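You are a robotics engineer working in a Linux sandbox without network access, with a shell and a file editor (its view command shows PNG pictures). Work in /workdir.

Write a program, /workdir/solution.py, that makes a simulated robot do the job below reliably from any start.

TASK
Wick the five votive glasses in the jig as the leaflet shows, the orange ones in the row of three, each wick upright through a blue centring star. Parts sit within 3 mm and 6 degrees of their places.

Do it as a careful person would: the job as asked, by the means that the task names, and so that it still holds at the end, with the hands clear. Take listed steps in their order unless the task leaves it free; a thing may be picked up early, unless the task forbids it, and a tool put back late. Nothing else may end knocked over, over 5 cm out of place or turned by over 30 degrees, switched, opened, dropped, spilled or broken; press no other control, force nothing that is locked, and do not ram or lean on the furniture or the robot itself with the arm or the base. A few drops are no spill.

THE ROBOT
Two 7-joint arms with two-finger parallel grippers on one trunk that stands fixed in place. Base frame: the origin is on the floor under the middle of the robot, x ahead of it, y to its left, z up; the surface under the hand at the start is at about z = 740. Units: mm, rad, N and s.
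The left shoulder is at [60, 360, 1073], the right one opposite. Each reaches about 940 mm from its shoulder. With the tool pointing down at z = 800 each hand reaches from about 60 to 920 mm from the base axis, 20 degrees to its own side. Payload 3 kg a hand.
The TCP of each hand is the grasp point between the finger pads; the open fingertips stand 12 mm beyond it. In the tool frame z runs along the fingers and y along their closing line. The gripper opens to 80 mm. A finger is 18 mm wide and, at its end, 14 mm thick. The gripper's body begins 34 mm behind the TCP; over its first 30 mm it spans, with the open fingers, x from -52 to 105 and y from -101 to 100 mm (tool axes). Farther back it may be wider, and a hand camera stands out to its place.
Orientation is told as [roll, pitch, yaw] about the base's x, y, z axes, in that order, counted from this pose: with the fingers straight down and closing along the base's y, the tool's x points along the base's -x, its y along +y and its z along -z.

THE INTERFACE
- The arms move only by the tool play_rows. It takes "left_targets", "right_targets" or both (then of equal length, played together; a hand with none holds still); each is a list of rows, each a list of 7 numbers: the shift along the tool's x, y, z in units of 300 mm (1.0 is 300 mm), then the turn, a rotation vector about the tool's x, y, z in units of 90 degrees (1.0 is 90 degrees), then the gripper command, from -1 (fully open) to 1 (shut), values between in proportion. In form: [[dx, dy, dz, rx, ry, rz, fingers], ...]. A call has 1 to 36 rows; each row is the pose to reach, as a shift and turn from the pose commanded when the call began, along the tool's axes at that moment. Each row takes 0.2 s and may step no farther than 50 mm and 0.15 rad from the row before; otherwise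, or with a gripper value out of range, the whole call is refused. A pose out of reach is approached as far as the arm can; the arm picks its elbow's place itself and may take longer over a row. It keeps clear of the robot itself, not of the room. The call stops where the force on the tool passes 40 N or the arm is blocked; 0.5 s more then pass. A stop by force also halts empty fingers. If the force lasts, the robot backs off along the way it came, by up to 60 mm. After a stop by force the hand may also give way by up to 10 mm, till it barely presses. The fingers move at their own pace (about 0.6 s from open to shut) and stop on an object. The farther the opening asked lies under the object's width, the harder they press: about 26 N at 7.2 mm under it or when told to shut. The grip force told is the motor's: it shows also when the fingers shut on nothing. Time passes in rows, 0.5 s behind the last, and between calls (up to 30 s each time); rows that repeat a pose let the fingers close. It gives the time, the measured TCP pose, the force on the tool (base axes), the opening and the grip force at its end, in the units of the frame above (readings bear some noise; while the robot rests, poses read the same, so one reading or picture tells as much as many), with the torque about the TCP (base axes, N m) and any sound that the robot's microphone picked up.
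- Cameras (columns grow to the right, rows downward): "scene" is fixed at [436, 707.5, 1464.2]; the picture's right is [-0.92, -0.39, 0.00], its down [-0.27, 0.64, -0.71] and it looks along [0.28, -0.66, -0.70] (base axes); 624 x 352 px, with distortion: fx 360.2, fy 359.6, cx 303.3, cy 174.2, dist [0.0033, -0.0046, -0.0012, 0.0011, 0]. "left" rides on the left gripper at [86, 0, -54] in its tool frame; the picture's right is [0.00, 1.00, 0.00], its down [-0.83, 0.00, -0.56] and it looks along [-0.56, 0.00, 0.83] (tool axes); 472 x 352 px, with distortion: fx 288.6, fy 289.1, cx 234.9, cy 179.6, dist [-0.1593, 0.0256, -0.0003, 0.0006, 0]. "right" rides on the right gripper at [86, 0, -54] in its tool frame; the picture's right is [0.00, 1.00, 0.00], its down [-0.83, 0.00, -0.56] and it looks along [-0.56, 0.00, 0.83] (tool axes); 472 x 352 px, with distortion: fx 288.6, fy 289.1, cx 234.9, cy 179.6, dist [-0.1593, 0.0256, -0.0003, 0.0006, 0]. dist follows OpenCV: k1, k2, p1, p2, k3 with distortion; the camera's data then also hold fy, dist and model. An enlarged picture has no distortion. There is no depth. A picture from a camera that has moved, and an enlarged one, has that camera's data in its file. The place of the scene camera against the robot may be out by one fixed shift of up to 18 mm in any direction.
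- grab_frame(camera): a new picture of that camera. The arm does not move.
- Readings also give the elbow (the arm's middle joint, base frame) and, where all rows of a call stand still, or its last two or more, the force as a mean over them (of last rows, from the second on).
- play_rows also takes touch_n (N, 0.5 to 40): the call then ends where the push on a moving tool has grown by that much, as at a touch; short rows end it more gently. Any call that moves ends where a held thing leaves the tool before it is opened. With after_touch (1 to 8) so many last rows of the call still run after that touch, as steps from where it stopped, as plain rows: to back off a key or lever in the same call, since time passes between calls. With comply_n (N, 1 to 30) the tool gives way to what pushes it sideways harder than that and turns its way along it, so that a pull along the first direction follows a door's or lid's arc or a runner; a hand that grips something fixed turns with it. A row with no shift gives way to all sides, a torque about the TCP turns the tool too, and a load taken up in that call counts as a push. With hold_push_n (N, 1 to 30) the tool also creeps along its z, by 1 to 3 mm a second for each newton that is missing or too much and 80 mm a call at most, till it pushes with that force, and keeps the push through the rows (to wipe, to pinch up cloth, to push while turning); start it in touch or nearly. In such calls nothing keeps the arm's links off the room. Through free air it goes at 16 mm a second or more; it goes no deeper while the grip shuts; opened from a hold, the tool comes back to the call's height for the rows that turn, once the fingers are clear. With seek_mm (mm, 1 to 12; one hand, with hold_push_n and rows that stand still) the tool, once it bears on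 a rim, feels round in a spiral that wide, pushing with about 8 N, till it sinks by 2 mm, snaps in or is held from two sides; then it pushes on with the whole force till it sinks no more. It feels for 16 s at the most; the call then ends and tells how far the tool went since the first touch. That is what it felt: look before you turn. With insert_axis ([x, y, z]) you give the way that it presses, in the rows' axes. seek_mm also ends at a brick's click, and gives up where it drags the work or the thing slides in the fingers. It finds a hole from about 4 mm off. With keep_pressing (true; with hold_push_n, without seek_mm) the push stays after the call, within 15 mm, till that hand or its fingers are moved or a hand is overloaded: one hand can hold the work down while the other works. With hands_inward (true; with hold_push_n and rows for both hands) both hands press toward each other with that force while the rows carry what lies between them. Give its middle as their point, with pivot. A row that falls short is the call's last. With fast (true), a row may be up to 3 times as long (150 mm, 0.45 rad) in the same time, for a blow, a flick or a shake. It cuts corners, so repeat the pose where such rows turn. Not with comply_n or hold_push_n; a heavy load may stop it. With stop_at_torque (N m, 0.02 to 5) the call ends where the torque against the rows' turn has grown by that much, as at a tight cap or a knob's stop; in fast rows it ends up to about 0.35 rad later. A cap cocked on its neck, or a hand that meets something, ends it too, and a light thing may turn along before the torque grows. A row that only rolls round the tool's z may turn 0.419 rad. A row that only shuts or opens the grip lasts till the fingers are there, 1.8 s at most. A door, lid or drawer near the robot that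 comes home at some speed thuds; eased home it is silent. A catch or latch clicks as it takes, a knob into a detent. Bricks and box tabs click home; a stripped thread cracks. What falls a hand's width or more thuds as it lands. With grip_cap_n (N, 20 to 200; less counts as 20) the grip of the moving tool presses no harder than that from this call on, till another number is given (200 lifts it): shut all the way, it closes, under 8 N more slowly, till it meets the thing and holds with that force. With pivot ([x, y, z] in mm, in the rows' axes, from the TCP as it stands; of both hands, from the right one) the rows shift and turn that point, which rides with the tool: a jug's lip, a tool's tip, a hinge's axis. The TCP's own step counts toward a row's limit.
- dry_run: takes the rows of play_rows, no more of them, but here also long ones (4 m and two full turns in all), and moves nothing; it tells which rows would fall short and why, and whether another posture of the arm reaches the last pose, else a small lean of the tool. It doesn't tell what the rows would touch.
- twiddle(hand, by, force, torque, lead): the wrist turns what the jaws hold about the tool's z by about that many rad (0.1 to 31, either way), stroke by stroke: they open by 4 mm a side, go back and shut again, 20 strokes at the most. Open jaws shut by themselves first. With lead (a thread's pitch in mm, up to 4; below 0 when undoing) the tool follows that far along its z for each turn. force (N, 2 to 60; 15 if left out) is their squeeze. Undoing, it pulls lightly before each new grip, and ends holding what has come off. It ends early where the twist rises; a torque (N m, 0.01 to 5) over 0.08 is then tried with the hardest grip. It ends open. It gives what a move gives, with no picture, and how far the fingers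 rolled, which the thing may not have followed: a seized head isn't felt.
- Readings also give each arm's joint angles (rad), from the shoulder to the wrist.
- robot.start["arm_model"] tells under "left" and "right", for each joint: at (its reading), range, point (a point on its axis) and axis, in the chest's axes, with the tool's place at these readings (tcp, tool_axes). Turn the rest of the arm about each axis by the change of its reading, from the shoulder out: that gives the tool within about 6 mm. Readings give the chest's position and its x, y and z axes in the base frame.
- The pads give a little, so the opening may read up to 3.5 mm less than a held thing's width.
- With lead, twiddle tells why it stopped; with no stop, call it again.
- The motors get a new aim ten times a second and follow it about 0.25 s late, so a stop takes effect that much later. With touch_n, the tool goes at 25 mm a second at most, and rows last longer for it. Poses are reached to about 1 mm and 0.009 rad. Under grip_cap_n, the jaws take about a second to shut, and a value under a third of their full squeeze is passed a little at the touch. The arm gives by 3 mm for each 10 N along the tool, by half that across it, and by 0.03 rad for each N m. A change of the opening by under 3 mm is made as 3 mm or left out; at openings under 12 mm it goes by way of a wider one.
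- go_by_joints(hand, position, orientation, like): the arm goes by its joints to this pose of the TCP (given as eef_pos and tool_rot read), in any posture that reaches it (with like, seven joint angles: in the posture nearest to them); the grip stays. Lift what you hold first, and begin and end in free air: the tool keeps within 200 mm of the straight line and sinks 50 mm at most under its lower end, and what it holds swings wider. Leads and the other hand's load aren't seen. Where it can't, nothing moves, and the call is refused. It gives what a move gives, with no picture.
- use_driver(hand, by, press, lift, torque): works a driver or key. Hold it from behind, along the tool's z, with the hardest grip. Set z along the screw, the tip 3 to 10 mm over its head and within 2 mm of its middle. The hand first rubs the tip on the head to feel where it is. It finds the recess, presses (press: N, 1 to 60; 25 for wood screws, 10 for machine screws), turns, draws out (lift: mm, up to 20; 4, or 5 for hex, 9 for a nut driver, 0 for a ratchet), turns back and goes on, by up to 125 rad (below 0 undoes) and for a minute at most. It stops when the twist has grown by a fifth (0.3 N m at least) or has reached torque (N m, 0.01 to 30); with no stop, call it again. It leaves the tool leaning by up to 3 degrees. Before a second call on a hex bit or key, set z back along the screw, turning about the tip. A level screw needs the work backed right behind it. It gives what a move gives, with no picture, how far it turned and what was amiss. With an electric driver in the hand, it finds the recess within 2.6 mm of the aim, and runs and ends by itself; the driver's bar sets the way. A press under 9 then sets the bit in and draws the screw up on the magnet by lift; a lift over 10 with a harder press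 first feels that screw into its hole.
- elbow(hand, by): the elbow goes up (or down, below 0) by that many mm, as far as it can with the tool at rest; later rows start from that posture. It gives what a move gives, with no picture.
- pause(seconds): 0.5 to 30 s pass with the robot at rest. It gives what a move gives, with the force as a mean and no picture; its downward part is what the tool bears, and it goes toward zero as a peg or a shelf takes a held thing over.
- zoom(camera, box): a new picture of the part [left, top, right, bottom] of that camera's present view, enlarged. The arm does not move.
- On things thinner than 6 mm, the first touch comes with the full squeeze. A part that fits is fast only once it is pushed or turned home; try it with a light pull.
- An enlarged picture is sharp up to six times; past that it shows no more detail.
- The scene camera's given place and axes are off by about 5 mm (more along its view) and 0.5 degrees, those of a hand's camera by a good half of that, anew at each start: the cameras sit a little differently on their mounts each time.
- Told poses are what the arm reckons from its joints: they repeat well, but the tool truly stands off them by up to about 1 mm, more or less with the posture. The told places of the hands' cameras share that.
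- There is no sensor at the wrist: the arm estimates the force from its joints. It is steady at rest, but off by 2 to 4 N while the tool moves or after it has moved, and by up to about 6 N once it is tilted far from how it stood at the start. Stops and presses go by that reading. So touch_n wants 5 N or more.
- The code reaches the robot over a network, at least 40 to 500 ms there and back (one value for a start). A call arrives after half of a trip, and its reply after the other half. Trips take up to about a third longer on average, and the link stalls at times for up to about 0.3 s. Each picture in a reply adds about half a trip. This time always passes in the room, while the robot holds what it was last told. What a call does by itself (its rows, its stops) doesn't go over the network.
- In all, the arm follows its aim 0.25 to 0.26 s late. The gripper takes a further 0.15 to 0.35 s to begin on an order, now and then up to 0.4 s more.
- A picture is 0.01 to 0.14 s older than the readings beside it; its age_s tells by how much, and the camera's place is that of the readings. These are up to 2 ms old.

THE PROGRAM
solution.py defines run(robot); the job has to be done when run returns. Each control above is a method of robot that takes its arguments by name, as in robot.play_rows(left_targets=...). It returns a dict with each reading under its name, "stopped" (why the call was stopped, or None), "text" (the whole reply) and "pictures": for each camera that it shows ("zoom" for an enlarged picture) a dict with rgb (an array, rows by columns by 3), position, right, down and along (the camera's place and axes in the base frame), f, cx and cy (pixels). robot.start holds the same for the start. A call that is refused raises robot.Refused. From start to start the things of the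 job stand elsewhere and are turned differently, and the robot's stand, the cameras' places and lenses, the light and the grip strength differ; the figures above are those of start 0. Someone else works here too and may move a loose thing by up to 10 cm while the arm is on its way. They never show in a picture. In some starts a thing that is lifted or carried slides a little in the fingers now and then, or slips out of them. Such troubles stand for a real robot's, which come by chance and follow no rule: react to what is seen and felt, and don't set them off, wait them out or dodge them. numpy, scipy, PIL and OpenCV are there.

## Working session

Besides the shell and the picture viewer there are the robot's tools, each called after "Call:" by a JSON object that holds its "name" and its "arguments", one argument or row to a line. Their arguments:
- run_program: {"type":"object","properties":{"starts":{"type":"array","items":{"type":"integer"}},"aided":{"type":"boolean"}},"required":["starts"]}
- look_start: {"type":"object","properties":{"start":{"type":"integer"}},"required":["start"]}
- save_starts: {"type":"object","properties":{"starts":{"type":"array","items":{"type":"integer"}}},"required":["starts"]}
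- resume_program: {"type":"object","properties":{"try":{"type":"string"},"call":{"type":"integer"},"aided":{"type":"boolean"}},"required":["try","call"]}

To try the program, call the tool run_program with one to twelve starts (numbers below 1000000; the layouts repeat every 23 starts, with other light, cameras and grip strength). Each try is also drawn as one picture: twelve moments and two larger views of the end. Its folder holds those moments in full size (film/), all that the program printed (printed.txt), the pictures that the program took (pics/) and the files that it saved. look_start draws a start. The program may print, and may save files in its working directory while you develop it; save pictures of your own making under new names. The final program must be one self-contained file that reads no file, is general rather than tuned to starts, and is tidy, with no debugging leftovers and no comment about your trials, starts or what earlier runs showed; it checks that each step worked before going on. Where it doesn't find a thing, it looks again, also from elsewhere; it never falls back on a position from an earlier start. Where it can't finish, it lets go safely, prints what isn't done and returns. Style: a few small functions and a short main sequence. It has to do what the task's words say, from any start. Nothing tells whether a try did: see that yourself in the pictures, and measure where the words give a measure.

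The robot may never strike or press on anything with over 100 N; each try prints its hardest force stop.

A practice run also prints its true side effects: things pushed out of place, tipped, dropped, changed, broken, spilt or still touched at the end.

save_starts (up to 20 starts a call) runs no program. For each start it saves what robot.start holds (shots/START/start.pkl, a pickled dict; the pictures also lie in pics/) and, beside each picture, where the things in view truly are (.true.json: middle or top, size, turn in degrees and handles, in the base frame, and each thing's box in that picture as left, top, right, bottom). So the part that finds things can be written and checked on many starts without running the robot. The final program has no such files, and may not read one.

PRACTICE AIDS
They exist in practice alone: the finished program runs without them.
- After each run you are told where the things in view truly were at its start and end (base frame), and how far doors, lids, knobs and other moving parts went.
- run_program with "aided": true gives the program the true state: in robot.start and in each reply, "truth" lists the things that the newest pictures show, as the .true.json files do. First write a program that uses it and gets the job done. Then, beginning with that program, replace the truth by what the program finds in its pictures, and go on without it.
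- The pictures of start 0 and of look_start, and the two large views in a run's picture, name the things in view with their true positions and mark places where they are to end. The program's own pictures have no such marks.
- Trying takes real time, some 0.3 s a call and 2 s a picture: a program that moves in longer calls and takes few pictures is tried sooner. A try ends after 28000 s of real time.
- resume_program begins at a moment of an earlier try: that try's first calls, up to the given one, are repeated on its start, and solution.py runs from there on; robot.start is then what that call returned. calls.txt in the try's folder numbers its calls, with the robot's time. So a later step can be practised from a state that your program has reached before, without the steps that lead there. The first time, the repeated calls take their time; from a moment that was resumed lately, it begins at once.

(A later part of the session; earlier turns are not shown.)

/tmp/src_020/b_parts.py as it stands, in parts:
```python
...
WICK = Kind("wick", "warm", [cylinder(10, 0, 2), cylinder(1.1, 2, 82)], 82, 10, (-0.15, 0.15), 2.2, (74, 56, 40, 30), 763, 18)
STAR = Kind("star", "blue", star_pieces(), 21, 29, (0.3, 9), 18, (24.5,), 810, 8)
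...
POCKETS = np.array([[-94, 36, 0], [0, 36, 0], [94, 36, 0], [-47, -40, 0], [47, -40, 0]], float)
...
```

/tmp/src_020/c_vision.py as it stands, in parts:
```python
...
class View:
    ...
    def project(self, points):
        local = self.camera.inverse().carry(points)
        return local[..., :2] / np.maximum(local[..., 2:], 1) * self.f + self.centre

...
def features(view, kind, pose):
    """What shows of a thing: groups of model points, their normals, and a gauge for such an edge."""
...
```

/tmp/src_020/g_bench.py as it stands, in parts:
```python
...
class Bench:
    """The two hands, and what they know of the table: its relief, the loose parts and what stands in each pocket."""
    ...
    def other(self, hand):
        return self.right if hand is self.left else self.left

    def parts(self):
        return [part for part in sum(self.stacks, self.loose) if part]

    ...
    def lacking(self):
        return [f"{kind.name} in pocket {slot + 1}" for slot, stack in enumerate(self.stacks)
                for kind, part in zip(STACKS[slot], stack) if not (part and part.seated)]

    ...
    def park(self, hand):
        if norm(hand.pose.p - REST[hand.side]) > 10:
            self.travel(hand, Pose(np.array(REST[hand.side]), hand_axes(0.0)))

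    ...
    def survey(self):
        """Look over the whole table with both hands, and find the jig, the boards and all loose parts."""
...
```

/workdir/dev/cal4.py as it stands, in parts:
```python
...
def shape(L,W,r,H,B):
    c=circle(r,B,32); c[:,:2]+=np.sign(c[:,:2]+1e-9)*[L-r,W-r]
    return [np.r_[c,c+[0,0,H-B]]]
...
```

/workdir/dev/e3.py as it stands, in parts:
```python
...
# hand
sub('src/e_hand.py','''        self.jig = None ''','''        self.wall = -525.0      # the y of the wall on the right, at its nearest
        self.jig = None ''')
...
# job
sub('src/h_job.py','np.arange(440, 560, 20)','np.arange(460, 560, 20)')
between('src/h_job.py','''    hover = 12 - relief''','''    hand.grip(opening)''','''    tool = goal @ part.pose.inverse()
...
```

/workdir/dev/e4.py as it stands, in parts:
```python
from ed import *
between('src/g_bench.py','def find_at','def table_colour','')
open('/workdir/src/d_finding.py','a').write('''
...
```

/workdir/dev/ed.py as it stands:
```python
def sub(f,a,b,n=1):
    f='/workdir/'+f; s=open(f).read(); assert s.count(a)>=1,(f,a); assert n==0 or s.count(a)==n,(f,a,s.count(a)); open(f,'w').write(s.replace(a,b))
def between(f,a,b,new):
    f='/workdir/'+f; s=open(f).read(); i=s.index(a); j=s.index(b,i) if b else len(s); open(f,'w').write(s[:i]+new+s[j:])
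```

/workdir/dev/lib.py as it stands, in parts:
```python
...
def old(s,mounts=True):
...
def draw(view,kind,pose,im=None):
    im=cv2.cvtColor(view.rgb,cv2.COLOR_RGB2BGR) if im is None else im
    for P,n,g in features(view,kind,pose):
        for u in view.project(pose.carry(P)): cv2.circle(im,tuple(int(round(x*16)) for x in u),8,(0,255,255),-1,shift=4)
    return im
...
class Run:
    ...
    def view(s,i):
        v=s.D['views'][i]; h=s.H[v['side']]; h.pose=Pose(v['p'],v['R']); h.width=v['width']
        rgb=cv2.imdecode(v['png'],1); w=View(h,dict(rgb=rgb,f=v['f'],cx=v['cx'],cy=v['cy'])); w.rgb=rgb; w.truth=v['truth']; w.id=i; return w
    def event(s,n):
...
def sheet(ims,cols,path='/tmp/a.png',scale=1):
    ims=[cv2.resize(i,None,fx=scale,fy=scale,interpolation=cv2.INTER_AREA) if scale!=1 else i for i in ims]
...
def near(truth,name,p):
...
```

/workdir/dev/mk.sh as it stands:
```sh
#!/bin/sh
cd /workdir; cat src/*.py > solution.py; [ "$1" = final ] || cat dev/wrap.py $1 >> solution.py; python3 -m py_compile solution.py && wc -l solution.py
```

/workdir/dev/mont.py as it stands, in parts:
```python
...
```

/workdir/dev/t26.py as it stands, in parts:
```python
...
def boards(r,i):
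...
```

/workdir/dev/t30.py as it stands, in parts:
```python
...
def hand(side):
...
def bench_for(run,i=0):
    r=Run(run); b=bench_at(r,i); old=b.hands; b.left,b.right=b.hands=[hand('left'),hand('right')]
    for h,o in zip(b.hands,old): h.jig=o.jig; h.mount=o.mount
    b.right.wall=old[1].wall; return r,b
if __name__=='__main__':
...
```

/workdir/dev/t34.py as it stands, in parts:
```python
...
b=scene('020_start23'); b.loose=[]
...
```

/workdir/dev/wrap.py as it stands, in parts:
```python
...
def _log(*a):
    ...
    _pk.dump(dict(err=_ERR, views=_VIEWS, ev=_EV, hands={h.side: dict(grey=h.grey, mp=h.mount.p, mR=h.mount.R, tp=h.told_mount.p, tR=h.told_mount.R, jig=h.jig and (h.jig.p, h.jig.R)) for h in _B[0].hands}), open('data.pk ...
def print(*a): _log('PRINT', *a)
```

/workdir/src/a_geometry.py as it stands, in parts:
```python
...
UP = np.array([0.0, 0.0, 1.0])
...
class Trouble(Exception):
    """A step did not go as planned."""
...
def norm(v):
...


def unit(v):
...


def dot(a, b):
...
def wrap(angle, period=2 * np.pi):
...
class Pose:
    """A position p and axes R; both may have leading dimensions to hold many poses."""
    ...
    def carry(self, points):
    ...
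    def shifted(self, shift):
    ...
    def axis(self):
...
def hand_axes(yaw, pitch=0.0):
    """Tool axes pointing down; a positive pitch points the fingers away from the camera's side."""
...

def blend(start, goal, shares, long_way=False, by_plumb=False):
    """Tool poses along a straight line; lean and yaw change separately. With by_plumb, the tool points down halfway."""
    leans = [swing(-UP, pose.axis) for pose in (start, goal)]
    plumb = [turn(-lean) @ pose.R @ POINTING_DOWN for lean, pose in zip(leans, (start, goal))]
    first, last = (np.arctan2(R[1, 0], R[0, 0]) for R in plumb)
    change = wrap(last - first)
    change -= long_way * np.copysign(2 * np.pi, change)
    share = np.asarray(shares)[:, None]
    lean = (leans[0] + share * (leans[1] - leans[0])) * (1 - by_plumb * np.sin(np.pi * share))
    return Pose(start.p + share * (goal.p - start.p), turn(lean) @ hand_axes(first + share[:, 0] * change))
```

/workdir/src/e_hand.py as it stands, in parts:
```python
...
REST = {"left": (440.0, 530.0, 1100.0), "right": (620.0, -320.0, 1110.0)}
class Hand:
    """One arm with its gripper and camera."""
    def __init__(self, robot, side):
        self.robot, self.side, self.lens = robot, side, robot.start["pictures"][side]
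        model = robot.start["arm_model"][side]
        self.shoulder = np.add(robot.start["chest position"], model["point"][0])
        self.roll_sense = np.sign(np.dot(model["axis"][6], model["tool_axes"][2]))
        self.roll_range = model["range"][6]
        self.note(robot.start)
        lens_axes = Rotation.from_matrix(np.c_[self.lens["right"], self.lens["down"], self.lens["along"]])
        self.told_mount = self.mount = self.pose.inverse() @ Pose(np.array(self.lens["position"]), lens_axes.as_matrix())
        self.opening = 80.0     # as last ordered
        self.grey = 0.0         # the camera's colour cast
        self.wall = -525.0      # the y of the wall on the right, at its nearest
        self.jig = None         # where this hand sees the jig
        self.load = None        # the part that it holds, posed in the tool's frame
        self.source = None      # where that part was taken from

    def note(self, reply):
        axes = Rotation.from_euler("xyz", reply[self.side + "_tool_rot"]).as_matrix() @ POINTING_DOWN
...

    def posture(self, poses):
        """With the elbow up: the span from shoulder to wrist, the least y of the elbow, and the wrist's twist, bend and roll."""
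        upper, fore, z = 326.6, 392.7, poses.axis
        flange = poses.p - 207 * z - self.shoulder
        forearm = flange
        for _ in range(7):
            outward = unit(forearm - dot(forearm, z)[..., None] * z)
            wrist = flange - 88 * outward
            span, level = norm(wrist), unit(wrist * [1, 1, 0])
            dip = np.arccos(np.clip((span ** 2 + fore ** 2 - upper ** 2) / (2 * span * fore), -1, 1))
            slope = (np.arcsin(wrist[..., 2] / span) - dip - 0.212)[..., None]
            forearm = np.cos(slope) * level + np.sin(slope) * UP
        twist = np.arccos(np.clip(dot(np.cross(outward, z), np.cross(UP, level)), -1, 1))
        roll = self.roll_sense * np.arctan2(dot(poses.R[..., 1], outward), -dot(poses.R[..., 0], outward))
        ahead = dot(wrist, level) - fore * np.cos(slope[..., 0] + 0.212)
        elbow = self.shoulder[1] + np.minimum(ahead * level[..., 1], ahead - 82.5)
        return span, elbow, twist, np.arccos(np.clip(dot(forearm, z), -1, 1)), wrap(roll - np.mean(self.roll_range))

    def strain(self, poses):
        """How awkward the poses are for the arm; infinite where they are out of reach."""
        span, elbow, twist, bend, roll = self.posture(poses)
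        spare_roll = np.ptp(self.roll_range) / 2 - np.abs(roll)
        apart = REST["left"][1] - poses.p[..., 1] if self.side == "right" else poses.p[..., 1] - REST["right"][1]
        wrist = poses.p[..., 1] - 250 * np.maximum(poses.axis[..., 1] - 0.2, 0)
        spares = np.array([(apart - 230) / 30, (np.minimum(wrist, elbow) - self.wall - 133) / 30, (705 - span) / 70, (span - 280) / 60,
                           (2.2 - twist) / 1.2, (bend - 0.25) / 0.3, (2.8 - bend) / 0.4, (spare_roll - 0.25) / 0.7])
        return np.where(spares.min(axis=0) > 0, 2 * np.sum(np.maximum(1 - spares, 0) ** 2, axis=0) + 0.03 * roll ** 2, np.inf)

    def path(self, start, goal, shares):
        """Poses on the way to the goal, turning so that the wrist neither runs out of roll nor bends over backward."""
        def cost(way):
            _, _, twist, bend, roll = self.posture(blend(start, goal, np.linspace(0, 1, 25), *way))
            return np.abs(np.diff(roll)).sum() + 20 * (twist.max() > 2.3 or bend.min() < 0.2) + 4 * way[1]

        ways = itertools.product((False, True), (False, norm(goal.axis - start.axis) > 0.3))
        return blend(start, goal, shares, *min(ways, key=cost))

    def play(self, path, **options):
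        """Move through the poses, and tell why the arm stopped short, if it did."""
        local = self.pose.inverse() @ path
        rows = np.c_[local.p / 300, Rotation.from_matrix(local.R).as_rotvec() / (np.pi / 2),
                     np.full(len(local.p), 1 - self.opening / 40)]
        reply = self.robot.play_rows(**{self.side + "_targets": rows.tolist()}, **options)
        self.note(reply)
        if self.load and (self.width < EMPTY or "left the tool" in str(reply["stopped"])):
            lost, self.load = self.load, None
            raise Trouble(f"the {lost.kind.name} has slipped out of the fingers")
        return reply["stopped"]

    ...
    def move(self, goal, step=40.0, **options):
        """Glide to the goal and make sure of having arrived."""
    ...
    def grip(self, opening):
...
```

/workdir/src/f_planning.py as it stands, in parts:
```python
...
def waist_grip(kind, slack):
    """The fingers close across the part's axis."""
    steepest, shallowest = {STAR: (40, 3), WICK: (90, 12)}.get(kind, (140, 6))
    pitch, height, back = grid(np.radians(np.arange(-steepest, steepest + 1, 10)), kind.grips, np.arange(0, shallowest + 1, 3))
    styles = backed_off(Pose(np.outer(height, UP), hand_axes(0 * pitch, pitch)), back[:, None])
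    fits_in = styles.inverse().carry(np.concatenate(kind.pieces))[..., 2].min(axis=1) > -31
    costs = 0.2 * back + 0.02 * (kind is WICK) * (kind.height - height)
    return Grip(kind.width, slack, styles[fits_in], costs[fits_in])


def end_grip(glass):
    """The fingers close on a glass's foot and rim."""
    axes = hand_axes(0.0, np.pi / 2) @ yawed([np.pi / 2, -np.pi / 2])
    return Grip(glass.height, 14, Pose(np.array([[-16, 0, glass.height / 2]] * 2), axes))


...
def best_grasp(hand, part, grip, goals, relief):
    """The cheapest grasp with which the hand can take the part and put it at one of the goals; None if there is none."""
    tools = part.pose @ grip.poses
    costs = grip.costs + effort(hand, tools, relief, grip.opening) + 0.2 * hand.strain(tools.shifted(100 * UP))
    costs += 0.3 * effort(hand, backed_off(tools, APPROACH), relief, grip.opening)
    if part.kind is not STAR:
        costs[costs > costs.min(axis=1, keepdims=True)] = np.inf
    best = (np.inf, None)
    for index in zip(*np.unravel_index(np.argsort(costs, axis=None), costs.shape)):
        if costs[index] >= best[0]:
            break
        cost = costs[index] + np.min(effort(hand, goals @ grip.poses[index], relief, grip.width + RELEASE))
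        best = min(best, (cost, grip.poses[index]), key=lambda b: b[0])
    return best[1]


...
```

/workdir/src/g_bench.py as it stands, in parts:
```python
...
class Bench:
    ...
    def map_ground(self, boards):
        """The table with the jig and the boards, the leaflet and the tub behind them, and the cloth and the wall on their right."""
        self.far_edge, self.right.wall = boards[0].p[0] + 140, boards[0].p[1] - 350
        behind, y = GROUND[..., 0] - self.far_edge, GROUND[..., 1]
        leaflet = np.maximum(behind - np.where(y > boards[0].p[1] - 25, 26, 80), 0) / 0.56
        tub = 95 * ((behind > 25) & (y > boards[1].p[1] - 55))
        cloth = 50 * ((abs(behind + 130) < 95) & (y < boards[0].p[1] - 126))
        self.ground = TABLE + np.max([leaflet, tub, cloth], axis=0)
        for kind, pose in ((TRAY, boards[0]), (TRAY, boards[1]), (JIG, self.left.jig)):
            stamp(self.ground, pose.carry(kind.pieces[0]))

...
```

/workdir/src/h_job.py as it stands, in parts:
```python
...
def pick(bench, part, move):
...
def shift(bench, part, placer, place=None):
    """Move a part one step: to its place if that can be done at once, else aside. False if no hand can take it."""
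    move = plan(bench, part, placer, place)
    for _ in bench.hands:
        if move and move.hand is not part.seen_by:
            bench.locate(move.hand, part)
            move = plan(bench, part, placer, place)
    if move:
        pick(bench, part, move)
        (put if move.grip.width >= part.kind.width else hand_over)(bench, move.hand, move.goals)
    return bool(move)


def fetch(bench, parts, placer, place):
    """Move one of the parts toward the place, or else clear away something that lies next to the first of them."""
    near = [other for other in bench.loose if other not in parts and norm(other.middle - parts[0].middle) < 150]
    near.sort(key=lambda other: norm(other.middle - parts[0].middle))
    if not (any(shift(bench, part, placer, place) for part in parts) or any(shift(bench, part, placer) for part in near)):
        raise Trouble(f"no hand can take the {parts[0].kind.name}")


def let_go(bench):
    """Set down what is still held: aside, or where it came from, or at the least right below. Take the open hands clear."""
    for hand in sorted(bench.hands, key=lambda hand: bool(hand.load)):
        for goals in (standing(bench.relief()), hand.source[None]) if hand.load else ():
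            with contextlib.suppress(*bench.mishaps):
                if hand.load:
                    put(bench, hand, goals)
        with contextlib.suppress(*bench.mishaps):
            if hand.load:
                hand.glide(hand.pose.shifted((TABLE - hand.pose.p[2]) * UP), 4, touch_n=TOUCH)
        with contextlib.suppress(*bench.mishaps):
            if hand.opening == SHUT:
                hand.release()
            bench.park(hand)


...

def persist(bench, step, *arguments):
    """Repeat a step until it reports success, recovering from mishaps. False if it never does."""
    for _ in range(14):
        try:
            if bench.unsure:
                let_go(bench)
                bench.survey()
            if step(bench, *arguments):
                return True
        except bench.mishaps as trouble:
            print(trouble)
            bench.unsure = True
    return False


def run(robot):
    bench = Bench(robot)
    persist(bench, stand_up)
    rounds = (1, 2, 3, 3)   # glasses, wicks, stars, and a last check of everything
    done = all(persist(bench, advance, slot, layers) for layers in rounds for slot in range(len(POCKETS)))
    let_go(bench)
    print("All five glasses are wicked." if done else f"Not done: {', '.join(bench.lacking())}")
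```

```bash
cd /workdir/dev; cat > /tmp/t.py <<'E'
import sys; sys.path.insert(0,'/workdir/dev')
from lib import *
r=Run('022_start61'); V,k,p0,p,q=r.event(92); print(near(V[0].truth,'glass',p0.p+30*UP)['centre'])
ims=[draw(V[0],k,p0)]
ids=[i for i,v in enumerate(r.D['views']) if 840<v['call']<875]; print(ids)
for e in r.ev:
    if 860<e['call']<900 and e['kind']=='star': print(e['call'],e['views'],e['p'].round(),round(Pose(e['p'],e['R']).tilt),round(e['q'],2))
for i in ids:
    v=r.view(i); u=v.project(np.array([[598.,-58,764]]))[0]
    if 40<u[0]<v.rgb.shape[1]-40 and 30<u[1]<v.rgb.shape[0]-30 and len(ims)<4:
        x,y=u.astype(int); ims.append(cv2.resize(cv2.cvtColor(v.rgb,cv2.COLOR_RGB2BGR)[max(y-60,0):y+60,max(x-80,0):x+80],(472,352)))
sheet([cv2.resize(i,(400,300)) for i in ims],4)
E
python3 /tmp/t.py
```

```text
[643.0, 463.0, 784.0]
[240, 241, 242, 243, 244, 245, 246, 247, 248, 249, 250, 251]
866 [240, 241, 242, 245, 246, 249] [605. -59. 756.] 35 0.39
866 [240, 245, 246, 247, 248, 249] [ 669. -250.  754.] 0 0.57
866 [240, 241, 245, 246, 247, 248, 249] [ 668. -175.  754.] 0 0.56
866 [240, 241, 242, 243, 244, 249] [664. 209. 810.] 1 0.6
866 [240, 241, 242, 245, 246, 248, 249] [635. -52. 765.] 165 0.23
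875 [250, 251, 252] [604. -60. 756.] 35 0.6
875 [250, 251, 252] [ 668. -174.  754.] 1 0.85
875 [250, 251, 252] [642. -53. 769.] 150 0.28
883 [253, 255] [ 668. -175.  755.] 0 0.89
883 [253, 254, 255] [625. -61. 750.] 10 0.69
892 [257, 258] [664. 209. 809.] 0 0.96
```

View /tmp/a.png

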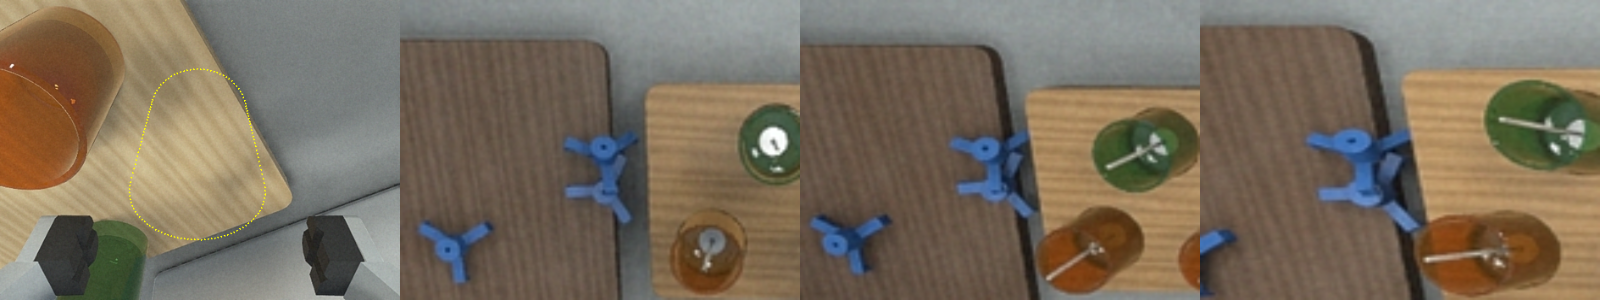

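```bash
cd /workdir; cat > /tmp/e.py <<'E'
import sys; sys.path.insert(0,'/workdir/dev')
from ed import *
sub('src/a_geometry.py','''long_way=False, by_plumb=False):
    """Tool poses along a straight line; lean and yaw change separately. With by_plumb, the tool points down halfway."""''','''long_way=False, bow=0.0):
    """Tool poses along a straight line; lean and yaw change separately. Halfway, the fingers point by bow more toward the robot."""''')
sub('src/a_geometry.py','''    lean = (leans[0] + share * (leans[1] - leans[0])) * (1 - by_plumb * np.sin(np.pi * share))
''','''    lean = leans[0] + share * (leans[1] - leans[0]) + np.sin(np.pi * share) * [0, bow, 0]
''')
between('src/e_hand.py','    def posture(','    def play(','''    def posture(self, poses):
        """With the elbow up: the span from shoulder to wrist, how far out the elbow stands, and the wrist's twist, bend and roll."""
        upper, fore, z = 326.6, 392.7, poses.axis
        flange = poses.p - 207 * z - self.shoulder
        forearm = flange
        for _ in range(7):
            outward = unit(forearm - dot(forearm, z)[..., None] * z)
            wrist = flange - 88 * outward
            span, level = norm(wrist), unit(wrist * [1, 1, 0])
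            dip = np.arccos(np.clip((span ** 2 + fore ** 2 - upper ** 2) / (2 * span * fore), -1, 1))
            slope = (np.arcsin(wrist[..., 2] / span) - dip - 0.212)[..., None]
            forearm = np.cos(slope) * level + np.sin(slope) * UP
        twist = np.arccos(np.clip(dot(np.cross(outward, z), np.cross(UP, level)), -1, 1))
        roll = self.roll_sense * np.arctan2(dot(poses.R[..., 1], outward), -dot(poses.R[..., 0], outward))
        ahead = dot(wrist, level) - fore * np.cos(slope[..., 0] + 0.212)
        elbow = abs(self.shoulder[1]) + np.maximum(self.sign * ahead * level[..., 1], 82.5 - ahead)
        return span, elbow, twist, np.arccos(np.clip(dot(forearm, z), -1, 1)), wrap(roll - np.mean(self.roll_range))

    def strain(self, poses):
        """How awkward the poses are for the arm; infinite where they are out of reach."""
        span, elbow, twist, bend, roll = self.posture(poses)
        outward = self.sign * poses.p[..., 1]
        outmost = np.maximum(outward + 250 * np.maximum(-self.sign * poses.axis[..., 1] - 0.2, 0), elbow)
        spares = np.array([(outward + self.crossing) / 30, (self.wall - outmost - 133) / 30, (705 - span) / 70, (span - 280) / 60,
                           (1.95 - twist) / 1.0, (bend - 0.25) / 0.3, (2.8 - bend) / 0.4,
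                           (np.ptp(self.roll_range) / 2 - np.abs(roll) - 0.25) / 0.7])
        return np.where(spares.min(axis=0) > 0, 2 * np.sum(np.maximum(1 - spares, 0) ** 2, axis=0) + 0.03 * roll ** 2, np.inf)

    def path(self, start, goal, shares):
        """Poses on the way to the goal, turning so that the wrist neither runs out of roll nor straightens."""
        def cost(way):
            poses = blend(start, goal, np.linspace(0, 1, 25), *way)
            return np.abs(np.diff(self.posture(poses)[-1])).sum() + np.minimum(self.strain(poses), 30).mean() + 2 * way[1]

        bows = (0, 0.25, 0.5, 0.75) if norm(goal.axis - start.axis) > 0.3 else (0,)
        return blend(start, goal, shares, *min(itertools.product((False, True), bows), key=cost))

''')
sub('src/e_hand.py','''        self.wall = -525.0      # the y of the wall on the right, at its nearest
''','''        self.wall = 525.0 if side == "right" else 770.0     # how far out the wall or the shelf stands on this side
''')
sub('src/e_hand.py','''        self.note(robot.start)
''','''        self.sign = np.sign(self.shoulder[1])
        self.crossing = abs(REST["left" if side == "right" else "right"][1]) - 230      # how far it may go past the middle
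        self.note(robot.start)
''')
sub('src/e_hand.py','''taken from
''','''taken from
        self.failures = []      # grasps that came to nothing
''')
sub('src/g_bench.py','''the cloth and the wall on their right."""
        self.far_edge, self.right.wall = boards[0].p[0] + 140, boards[0].p[1] - 350
''','''the cloth on their right, and the walls."""
        self.far_edge, self.left.wall, self.right.wall = boards[0].p[0] + 140, boards[0].p[1] + 995, 350 - boards[0].p[1]
''')
sub('src/f_planning.py','''    costs = 0.2 * back + 0.02 * (kind is WICK) * (kind.height - height)
''','''    bite = (12 - back) * np.abs(np.sin(pitch)) + 9 * np.abs(np.cos(pitch))
    costs = 0.2 * back + (kind is WICK) * (0.02 * (kind.height - height) + np.maximum(7 - bite, 0) ** 2)
''')
sub('src/f_planning.py','[[-16, 0,','[[-21, 0,')
sub('src/f_planning.py','''    if part.kind is not STAR:
        costs[costs''','''    for failure in hand.failures:
        costs += 5 * (norm(tools.p - failure.p) < 15) * (np.sum(tools.R * failure.R, axis=(-2, -1)) > 2.8)
    if part.kind is not STAR:
        costs[costs''')
between('src/h_job.py','    if move:\n        pick(','def let_go(','''    if move:
        bench.park(bench.other(move.hand))
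        move.hand.failures.append(part.pose @ move.grasp)
        pick(bench, part, move)
        (put if move.grip.width >= part.kind.width else hand_over)(bench, move.hand, move.goals)
        move.hand.failures.pop()
    return bool(move)


def fetch(bench, parts, placer, place):
    """Move one of the parts toward the place. While no hand can take any, clear away what hems in the first of them."""
    def gap(pile):
        return min((norm((other.middle - parts[0].middle)[:2]) for other in pile), default=np.inf)

    piles = [[other for other in pile[::-1] if other and other not in parts] for pile in bench.stacks + [[part] for part in bench.loose]]
    piles = sorted((pile for pile in piles if gap(pile) < 150), key=gap)
    while not any(shift(bench, part, placer, place) for part in parts):
        if not piles:
            raise Trouble(f"no hand can take the {parts[0].kind.name}")
        all(shift(bench, other, other.seen_by or placer) for other in piles.pop(0))


''')
between('src/h_job.py','def persist(',None,'''def persist(bench, step, *arguments):
    """Repeat a step until it reports success, recovering from mishaps. False if it never does."""
    for _ in range(12):
        try:
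            if bench.unsure:
                let_go(bench)
                bench.survey()
            if step(bench, *arguments):
                return True
        except bench.mishaps as trouble:
            print(trouble)
            bench.unsure = True
    return False


def run(robot):
    bench = Bench(robot)
    persist(bench, stand_up)
    for layers in (1, 2, 3, 3):     # glasses, wicks, stars, and a last check of everything
        if not all(persist(bench, advance, slot, layers) for slot in range(len(POCKETS))):
            break
    let_go(bench)
    print(f"Not done: {', '.join(bench.lacking())}" if bench.lacking() else "All five glasses are wicked.")
''')
sub('dev/t30.py','b.right.wall=old[1].wall;','b.right.wall=old[1].wall; b.left.wall=old[0].wall;')
E
python3 /tmp/e.py; dev/mk.sh; cd dev; cat > t35.py <<'E'
from t32 import *
rng=np.random.default_rng(0); h=hand('left'); out=[]
def rnd():
    while 1:
        p=Pose(np.array([rng.uniform(440,850),rng.uniform(-60,560),rng.uniform(800,900)]),hand_axes(rng.uniform(0,6.3),rng.uniform(0,1)))
        if h.strain(p)<4: return p
for k in range(500):
    a,g=rnd(),rnd(); w=h.path(a,g,np.linspace(0,1,41)); s,e,t,b,r=h.posture(w); s0,_,t0,b0,_=h.posture(blend(a,g,np.linspace(0,1,41)))
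    out.append((b.min(),t.max(),s.max(),np.abs(np.diff(r)).max(),b0.min(),t0.max(),norm(w.axis[20]-blend(a,g,[.5]).axis[0])))
o=np.array(out); print(np.percentile(o,[0,1,5,50,95,99,100],axis=0)); print((o[:,-1]>.1).mean())
E
python3 t35.py; python3 t32.py; python3 t34.py | grep -c None
```

```text
1275 solution.py
[[  0.05   0.01 381.34   0.     0.03   0.01   0.  ]
 [  0.08   0.05 396.77   0.     0.06   0.05   0.  ]
 [  0.26   0.09 460.95   0.     0.16   0.09   0.  ]
 [  0.54   0.65 610.38   0.05   0.54   0.66   0.  ]
 [  1.11   1.68 693.18   0.14   1.11   1.68   0.25]
 [  1.28   1.89 701.33   0.42   1.28   1.89   0.73]
 [  1.57   1.95 704.81   0.92   1.57   1.95   0.73]]
0.12
start0 orange glass [852. 193. 776.] 56 ['l20L/28', 'l20L/28', 'l20L/28', 'l20L/28']
start27 orange glass [750. 224. 765.] 92 ['l24L/1', 'l24L/1', 'l24L/2', 'l24L/0']
start7 green glass [496. 347. 766.] 90 ['l20L/9', 'l20L/10', 'l20S/25', 'l20L/10']
start8 green glass [447. 347. 765.] 92 ['l20L/9', 'l20L/18', 'l20L/8', 'l20L/9']
start15 orange glass [744. 220. 765.] 90 ['l24L/1', 'l24L/0', 'l24L/1', 'l24L/0']
1
```

```bash
cd /workdir/dev; cat >> t35.py <<'E'
rng=np.random.default_rng(0)
for k in range(500):
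    a,g=rnd(),rnd(); w=h.path(a,g,np.linspace(0,1,41)); s,e,t,b,r=h.posture(w)
    if b.min()<0.2: print(a.p.round(),a.axis,g.p.round(),g.axis,b[[0,-1]],b.min().round(2),b.argmin(),t[[0,-1]],'bow',norm(w.axis[20]-blend(a,g,[.5]).axis[0]).round(2))
E
python3 t35.py | tail -14
```

```text
 [  1.57   1.95 704.81   0.92   1.57   1.95   0.73]]
0.12
[454.  23. 883.] [-0.31 -0.77 -0.56] [750. 308. 854.] [ 0.7   0.04 -0.71] [1.03 0.28] 0.06 37 [1.3  1.16] bow 0.71
[505. 190. 837.] [ 0.09  0.12 -0.99] [836. -17. 812.] [ 0.8  -0.16 -0.58] [0.39 0.28] 0.15 37 [0.38 0.56] bow 0.73
[620. 395. 896.] [ 0.15 -0.41 -0.9 ] [795. 140. 806.] [ 0.71  0.03 -0.7 ] [0.68 0.26] 0.15 37 [0.73 1.13] bow 0.73
[620. 484. 807.] [ 0.25 -0.44 -0.86] [522. 542. 830.] [ 0.41  0.12 -0.9 ] [0.64 0.26] 0.06 38 [0.99 0.29] bow 0.73
[598. 146. 890.] [ 0.52 -0.34 -0.79] [698. 485. 866.] [ 0.12  0.15 -0.98] [0.25 0.55] 0.18 3 [1.   0.25] bow 0.73
[669. 360. 850.] [ 0.33 -0.44 -0.84] [775.  17. 900.] [ 0.72 -0.28 -0.64] [0.51 0.26] 0.07 37 [1.16 0.23] bow 0.71
[663. -22. 867.] [ 0.66 -0.34 -0.67] [727. 506. 872.] [-0. -0. -1.] [0.29 0.84] 0.11 4 [1.16 0.  ] bow 0.73
[460. 125. 892.] [ 0.48 -0.29 -0.83] [595. 364. 803.] [-0.12 -0.5  -0.86] [0.4  0.86] 0.17 4 [0.25 0.68] bow 0.48
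[751. 490. 845.] [ 0.03  0.01 -1.  ] [800. 378. 812.] [ 0.74 -0.   -0.67] [0.78 0.35] 0.05 35 [0.01 0.91] bow 0.49
[631. 421. 898.] [ 0.61  0.04 -0.79] [540. 472. 889.] [-0.21 -0.74 -0.64] [0.34 1.41] 0.1 3 [0.33 0.62] bow 0.71
[771.  59. 878.] [ 0.01  0.01 -1.  ] [657. 196. 822.] [ 0.52 -0.17 -0.84] [1.09 0.28] 0.07 37 [0.02 0.14] bow 0.49
[741. 546. 864.] [ 0.31 -0.23 -0.92] [811.  -5. 828.] [ 0.8  -0.17 -0.58] [0.59 0.31] 0.08 36 [0.59 0.81] bow 0.73
```

```bash
cd /workdir; python3 - <<'E'
import sys; sys.path.insert(0,'/workdir/dev')
from ed import *
sub('src/e_hand.py','np.arccos(np.clip(dot(forearm, z), -1, 1)), wrap','np.arctan2(dot(forearm, outward), dot(forearm, z)), wrap')
E
cd dev; python3 t35.py | tail -14; python3 t32.py; python3 t34.py | grep -c None; sed -i 's/m and (m\[0\].side.*f.{time/m and (m.hand.side,m.grip.opening,m.grasp.p.round(),round(180-m.grasp.tilt),round(180-(part.pose@m.grasp).tilt)),f'"'"'{time/' t30.py; python3 t30.py | cut -c1-110 | head -24
```

```text
[[  0.25   0.01 374.38   0.    -0.21   0.01   0.  ]
 [  0.26   0.04 401.36   0.    -0.02   0.04   0.  ]
 [  0.29   0.09 460.78   0.01   0.25   0.09   0.  ]
 [  0.54   0.66 608.16   0.04   0.54   0.66   0.  ]
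 [  1.11   1.67 693.46   0.12   1.11   1.68   0.25]
 [  1.35   1.87 701.33   0.15   1.35   1.88   0.49]
 [  1.62   1.95 704.81   0.19   1.62   1.96   0.49]]
0.086
start0 orange glass [852. 193. 776.] 56 ['l20L/28', 'l20L/28', 'l20L/28', 'l20L/28']
start0 green glass [542. 387. 765.] 88 ['l20L/12', 'l20S/23', 'l20S/23', 'l20S/23']
start27 orange glass [750. 224. 765.] 92 ['l24L/1', 'l24L/1', 'l24L/2', 'l24L/0']
start7 green glass [496. 347. 766.] 90 ['l20L/9', 'l20L/10', 'l20L/10', 'l20L/10']
start8 green glass [447. 347. 765.] 92 ['l20L/9', 'l20L/18', 'l20L/8', 'l20L/9']
start15 orange glass [744. 220. 765.] 90 ['l24L/1', 'l24L/0', 'l24L/1', 'l24L/0']
1
[ 653. -126.  760.] 15 ('right', 22.2, array([-11.,   0.,  44.]), 70, 26) 0.1s
[436. 266. 746.] 329 ('right', 22.2, array([-12.,   0.,  58.]), 80, 16) 0.1s
[642. 205. 775.] 196 ('right', 22.2, array([-8., -2., 43.]), 70, 30) 0.1s
[757. 267. 760.] 1 None 0.1s
[ 730. -296.  760.] 263 ('right', 22.2, array([-12.,   0.,  56.]), 90, 6) 0.1s
[491. 301. 746.] 195 ('right', 22.2, array([-12.,   0.,  58.]), 80, 16) 0.1s
[535. -16. 746.] 10 None 0.3s
[473. 163. 746.] 233 ('right', 22.2, array([-12.,   0.,  56.]), 90, 6) 0.1s
[645. -44. 775.] 359 ('right', 22.2, array([-11.,   0.,  44.]), 70, 26) 0.1s
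[773. 174. 746.] 234 None 0.2s
[671. -40. 775.] 49 ('left', 22.2, array([-10.,   0.,  36.]), 60, 36) 0.1s
[683.  58. 775.] 112 ('left', 22.2, array([-11.,   0.,  44.]), 70, 26) 0.1s
[600. 320. 760.] 336 ('left', 22.2, array([-11.,   0.,  44.]), 70, 26) 0.1s
[555.  92. 775.] 116 ('right', 22.2, array([-10.,   3.,  62.]), 60, 39) 0.1s
[638. -77. 775.] 141 ('right', 22.2, array([-12.,   0.,  58.]), 80, 16) 0.1s
[ 742. -156.  760.] 224 ('right', 22.2, array([-12.,   0.,  58.]), 80, 16) 0.1s
[459. 280. 746.] 283 ('right', 22.2, array([-11.,   0.,  44.]), 70, 26) 0.1s
[514. 311. 760.] 21 ('left', 22.2, array([-11.,   0.,  44.]), 70, 26) 0.2s
[ 548. -212.  760.] 162 None 0.2s
[ 709. -154.  760.] 19 ('right', 22.2, array([-12.,   0.,  58.]), 80, 16) 0.1s
[ 572. -177.  760.] 33 ('right', 22.2, array([-11.,   0.,  44.]), 70, 26) 0.1s
[ 633. -105.  760.] 242 ('right', 22.2, array([-11.,   0.,  44.]), 70, 26) 0.1s
[500. 358. 746.] 131 None 0.3s
[467. 133. 746.] 334 ('right', 22.2, array([-12.,   0.,  58.]), 80, 16) 0.1s
```

```bash
cd /workdir; python3 - <<'E'
import sys; sys.path.insert(0,'/workdir/dev')
from ed import *
sub('dev/wrap.py',"def print(*a): _log('PRINT', *a)","""_SAID = []
def print(*a):
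    _log('PRINT', *a)
    if 'CRASH' in str(a[0]): return
    _SAID.append(str(a[0]))
    if len(_SAID) > 2 and len(set(_SAID[-3:])) == 1 and 'slipped' not in _SAID[-1]: raise RuntimeError('same trouble thrice')""")
E
cat > dev/x_up.py <<'E'

_MAXREC = 10
_run1 = _run
def _run(robot):
    for side in ('left', 'right'):
        h = Hand(robot, side); h.opening = min(h.width + 12, 80); h.move(h.pose.shifted(max(0, 980 - h.pose.p[2]) * UP))
        robot.start = {**robot.start, **robot.pause(seconds=0.5), 'pictures': {**robot.grab_frame(camera='left')['pictures'], **robot.grab_frame(camera='right')['pictures']}}
    _run1(robot)
E
dev/mk.sh dev/x_up.py
```

```text
1288 solution.py
```

Call:
{"name": "resume_program", "arguments": {
  "try": "022_start63",
  "call": 1247,
  "aided": true
}}

```text
start 63: the program ran to its end; ended at 2884 s after 484 calls; force stops 0; side effects: none; picture: runs/023_start63/film.png
truly, at the start (base frame, mm): wicking jig middle [622.0, 106.0, 755.0], turned 0.0 degrees; votive glass middle [633.0, 449.0, 784.0], turned -131.0 degrees; votive wick middle [758.0, -83.0, 792.0], turned 90.0 degrees; wick centring star middle [673.0, -100.0, 764.0], turned -90.0 degrees; votive glass middle [734.0, 470.0, 784.0], turned 83.0 degrees; votive wick middle [758.0, -129.0, 792.0], turned 90.0 degrees; wick centring star middle [674.0, -175.0, 765.0], turned -90.0 degrees; votive glass middle [757.0, 340.0, 784.0], turned -134.0 degrees; votive wick middle [758.0, -175.0, 792.0], turned 90.0 degrees; wick centring star middle [681.0, -251.0, 764.0], turned 99.0 degrees; votive glass middle [643.0, 549.0, 777.0], turned -31.0 degrees; votive wick middle [758.0, -221.0, 792.0], turned 90.0 degrees; wick centring star middle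 [577.0, -114.0, 764.0], turned -59.0 degrees; votive glass middle [537.0, 307.0, 784.0], turned -22.0 degrees; votive wick middle [758.0, -267.0, 792.0], turned 90.0 degrees; wick centring star middle [596.0, -248.0, 764.0], turned -86.0 degrees
truly, at the end (base frame, mm): wicking jig middle [622.0, 106.0, 755.0], turned 0.0 degrees; votive glass middle [528.0, 143.0, 786.0], turned -148.0 degrees; votive wick middle [460.0, 239.0, 781.0], turned 127.0 degrees; wick centring star middle [716.0, 148.0, 820.0], turned 1.0 degrees; votive glass middle [623.0, 143.0, 786.0], turned 57.0 degrees; votive wick middle [622.0, 143.0, 803.0], turned 85.0 degrees; wick centring star middle [623.0, 149.0, 820.0], turned -1.0 degrees; votive glass middle [717.0, 141.0, 786.0], turned 165.0 degrees; votive wick middle [716.0, 142.0, 803.0], turned 60.0 degrees; wick centring star middle [568.0, 64.0, 780.0], turned 120.0 degrees; votive glass middle [669.0, 66.0, 786.0], turned -18.0 degrees; votive wick middle [669.0, 67.0, 803.0], turned 99.0 degrees; wick centring star middle [528.0, 150.0, 820.0], turned 0.0 degrees; votive glass middle [460.0, -40.0, 770.0], turned -14.0 degrees; votive wick middle [528.0, 143.0, 803.0], turned 102.0 degrees; wick centring star middle [602.0, -33.0, 751.0], turned 123.0 degrees
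```

```bash
cd /workdir; grep "PICK\|PRINT\|LOOSE\|HAND_OVER\|PUT\|SEARCH" runs/023_start63/log.txt | sed -e 's/  */ /g' -e 's/ax\[[^]]*\] //g' | cut -c1-150 | head -40
```

```text
[68 2220s] SEARCH orange glass [528. 136. 791.]
[76 2231s] SEARCH orange glass [622. 142. 786.]
[84 2244s] SEARCH orange glass [723. 139. 783.]
[93 2260s] SEARCH green glass [573. 80. 826.]
[101 2282s] SEARCH wick [622. 142. 822.]
[109 2296s] SEARCH wick [690. 45. 760.]
[117 2310s] SEARCH wick [717. 143. 814.]
[124 2321s] SEARCH wick [568. 160. 754.]
[131 2332s] SEARCH wick [728. 160. 754.]
[142 2353s] SEARCH wick [568. 0. 754.]
[152 2371s] SEARCH wick [728. 0. 754.]
[163 2392s] SEARCH wick [568. 320. 754.]
[173 2413s] SEARCH star [604. -51. 756.]
[183 2431s] SEARCH star [568. 160. 754.]
[192 2445s] SEARCH star [728. 160. 754.]
[204 2467s] SEARCH star [568. 0. 754.]
[214 2483s] SEARCH star [728. 0. 754.]
[225 2503s] SEARCH star [568. 320. 754.]
[233 2513s] SEARCH star [408. 160. 754.]
[242 2526s] SEARCH star [728. 320. 754.]
[254 2545s] SEARCH star [408. 0. 754.]
[262 2555s] SEARCH star [ 568. -160. 754.]
[272 2571s] SEARCH star [ 728. -160. 754.]
[281 2587s] SEARCH star [408. 320. 754.]
[293 2612s] SEARCH star [ 408. -160. 754.]
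[304 2630s] SEARCH star [568. 480. 754.]
[312 2640s] SEARCH star [728. 480. 754.]
[321 2654s] SEARCH star [ 568. -320. 754.]
[332 2672s] SEARCH star [408. 480. 754.]
[344 2691s] SEARCH star [ 728. -320. 754.]
[351 2699s] SEARCH star [ 408. -320. 754.]
[351 2699s] LOOSE o[623 143 788]/1 o[529 142 787]/3 o[716 141 787]/3 g[669 67 788]/1 g[575 67 788]/1 w[575 66 802]/0 w[669 67 802]/0 w[622 143 807]/1 
[432 2808s] PICK right wick 2/22 [574.4 67.4 763. ] yaw-0.5 tool [574.4 67.4 837. ] yaw-90.5 theta 0
[437 2817s] PUT right 48 goals [460. -40. 740.] yaw0.0
[443 2828s] PICK right green glass 50/70 [573.9 67.3 755.2] yaw-0.5 tool [573.9 67.3 797.2] yaw-60.5 theta 10
[449 2837s] PUT right 24 goals [460. -40. 740.] yaw0.0
[466 2862s] PICK right star 18/38 [604.2 -50.5 751.9] yaw86.3 tool [600. -51.1 776. ] yaw-168.9 theta 10
[470 2869s] PUT right 3 goals [573.9 67.3 810. ] yaw-0.5
[481 2884s] PRINT CRASH ~~~^~~~~~~~~~~~~~~~~~~~~~~~~~~~~~~~~~~~~~~
```

```bash
cd /workdir; grep -A22 "CRASH Trace" runs/023_start63/log.txt | grep -v "^ *[~^]*$" | tail -12 | cut -c1-200; grep LOOSE runs/023_start63/log.txt | cut -c130-400; dev/rg 023_start63 424 432 170 '   \. '
```

```text
    _run1(robot)
  File "solution.py", line 1174, in run
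    if not all(persist(bench, advance, slot, layers) for slot in range(len(POCKETS))):
  File "solution.py", line 1174, in <genexpr>
    if not all(persist(bench, advance, slot, layers) for slot in range(len(POCKETS))):
  File "solution.py", line 1162, in persist
    if step(bench, *arguments):
  File "solution.py", line 1238, in g
    try: return f(*a, **k)
  File "solution.py", line 1146, in advance
    fetch(bench, parts, hand, place if parts[0].kind is kind and len(in_the_way) < 2 else None)
  File "solution.py", line 1099, in fetch
 802]/0 w[622 143 807]/1 w[717 143 806]/0 w[695 362 756]/90 w[671 313 756]/90 w[583 328 756]/90 s[623 144 821]/2 s[717 142 820]/1 s[528 144 820]/1 s[597 -37 752]/174
[427 2802s] fit#128 jig v [135, 136] [621.7 107.2 740 ] ax[0 0 100] yaw-0.5 d [-0.7 0.8 0 ] q0.63 
[427 2802s] fit#129 orange glass v [135, 136] [716.7 142.2 755.6] ax[0 0 100] yaw-0.5 d [0.7 -0.2 -0.9] q0.51 
[427 2802s] fit#130 wick v [135, 136] [716.1 142.7 763 ] ax[0 0 100] yaw-0.5 d [-0.5 0.6 0 ] q0.74 
[427 2802s] fit#131 star v [135, 136] [716.3 143.1 809.3] ax[1.6 1.5 100 ] yaw0.4 d [-0.3 0.9 -0.7] q0.91 
[427 2802s] ADVANCE slot 3 count 3
[432 2808s] fit#132 jig v [137, 138] [622.1 106.8 740 ] ax[0 0 100] yaw-0.5 d [-0.3 0.3 0 ] q0.60 
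[432 2808s] fit#133 green glass v [137, 138] [573.9 67.3 755.2] ax[0 0 100] yaw-0.5 d [-0.9 0.1 -1.3] q0.75 
[432 2808s] fit#134 wick v [137, 138] [574.4 67.4 763 ] ax[0 0 100] yaw-0.5 d [0.5 0.1 0 ] q0.86 
[432 2808s] fit#135 star v [137, 138] [567.9 68.7 816.4] ax[9.6 -61.7 78.1] yaw10.4 d [-6 1.4 6.4] q0.23 
[432 2808s] recognise#136 star v [137, 138] [569.4 60.8 821.4] ax[46.2 32.1 82.6] yaw39.4 d [-4.5 -6.5 3.4] q0.32 
[432 2808s] PICK right wick 2/22 [574.4 67.4 763 ] ax[0 0 100] yaw-0.5 tool [574.4 67.4 837 ] ax[0 0 -100] yaw-90.5 theta 0
```

```bash
cd /workdir; grep -A60 "CRASH Trace" runs/023_start63/log.txt | grep -v "^ *[~^]*$" | sed -n '17,30p' | cut -c1-160; cd dev; cat > t36.py <<'E'
from lib import *
def stats(V,p):
    S=[];T=[];G=[]
    for v in V:
        (st,n,g),_,(rp,rn,rg)=features(v,WICK,p); px=v.project(p.carry(st)); steps=np.linspace(-1.5,1.5,7)
        r=g(px[:,None]+steps[:,None]*n[:,None],n[:,None]); r=np.nanmax(r,axis=1) if np.isfinite(r).any() else r[:,0]; S.append(r)
        px=v.project(p.carry(rp)); r=rg(px[:,None]+steps[:,None]*rn[:,None],rn[:,None]); G.append(r.max(axis=1))
    return np.nanmedian(np.concatenate(S)),np.nanmedian(np.concatenate(G))
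import warnings; warnings.simplefilter('ignore')
for run in sys.argv[1:]:
    r=Run(run); out={True:[],False:[]}; seen=set()
    for n,e in enumerate(r.ev):
        p=Pose(e['p'],e['R'])
        if e['kind']=='wick' and e['fn']=='recognise' and e['q']>0.5:
            mid=p.p+41*p.axis; T=[t for i in e['views'] for t in r.D['views'][i]['truth'] or []]; t=near(T,'votive wick',mid); ok=bool(t and norm(t['centre']-mid)<20)
            key=(tuple((mid/15).round()),len(e['views'])>3)
            if key in seen or (ok and p.tilt<45): continue
            seen.add(key); V,k,p0,p,q=r.event(n); s,g=stats(V,p); out[ok].append(f"{q:.2f}/{s:.2f}/{g:.2f}{'' if p.tilt>45 else 'u'}{'S' if len(V)>3 else ''}")
    print(run,'TRUE',*out[True][:14],'\n   FALSE',*out[False][:24])
E
python3 t36.py 023_start63 022_start62 022_start71 022_start72
```

```text
    while not any(shift(bench, part, placer, place) for part in parts):
  File "solution.py", line 1099, in <genexpr>
    while not any(shift(bench, part, placer, place) for part in parts):
  File "solution.py", line 1078, in shift
    move = plan(bench, part, placer, place)
  File "solution.py", line 1017, in plan
    grasp = best_grasp(hand, part, grip, goals, relief)
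  File "solution.py", line 760, in best_grasp
    cost = costs[index] + np.min(effort(hand, goals @ grip.poses[index], relief, grip.width + RELEASE))
  File "solution.py", line 76, in __matmul__
    return Pose(self.p + (self.R @ other.p[..., None])[..., 0], self.R @ other.R)
ValueError: operands could not be broadcast together with shapes (0,) (0,3) 
[481 2884s] PRINT CRASH ~~~^~~~~~~~~~~~~~~~~~~~~~~~~~~~~~~~~~~~~~~
ValueError: operands could not be broadcast together with shapes (0,) (0,3) 
023_start63 TRUE 
   FALSE 0.60/0.53/0.15u 0.69/0.09/0.01 0.62/0.08/0.01 0.82/0.09/0.02
022_start62 TRUE 0.53/0.27/0.03S 0.61/0.48/0.19S 0.61/0.48/0.36S 0.57/0.48/0.30S 0.95/0.69/0.16 
   FALSE 0.50/0.37/0.07u 0.58/0.38/0.08u 0.59/1.14/0.11u 0.52/0.80/0.23uS 0.53/0.09/0.19S 0.51/0.42/0.02S 0.60/0.27/0.08u 0.53/0.29/0.06u
022_start71 TRUE 0.58/0.22/0.12S 0.73/0.46/0.16 0.55/0.21/0.03S 0.65/0.21/0.14S 0.87/0.41/0.11 
   FALSE 0.59/1.08/0.07u 0.51/0.05/0.13u 0.53/0.16/0.08u
022_start72 TRUE 0.60/0.11/0.18S 0.62/0.10/0.16S 0.88/0.39/0.09 
   FALSE 0.52/0.16/0.13u 0.54/0.24/0.13u 0.56/0.83/0.11u 0.58/0.14/0.08u 0.58/0.17/0.08u 0.55/0.29/0.13 0.52/0.32/0.04 0.52/0.33/0.03 0.52/0.15/0.02u 0.54/0.07/0.04 0.59/0.07/0.05 0.68/0.90/0.11u 0.55/0.07/0.05 0.52/0.06/0.04 0.58/0.25/0.08u 0.54/0.30/0.03 0.55/0.50/0.13 0.51/0.12/0.05u 0.52/0.34/0.03 0.72/0.99/0.14u 0.53/0.06/0.04
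```

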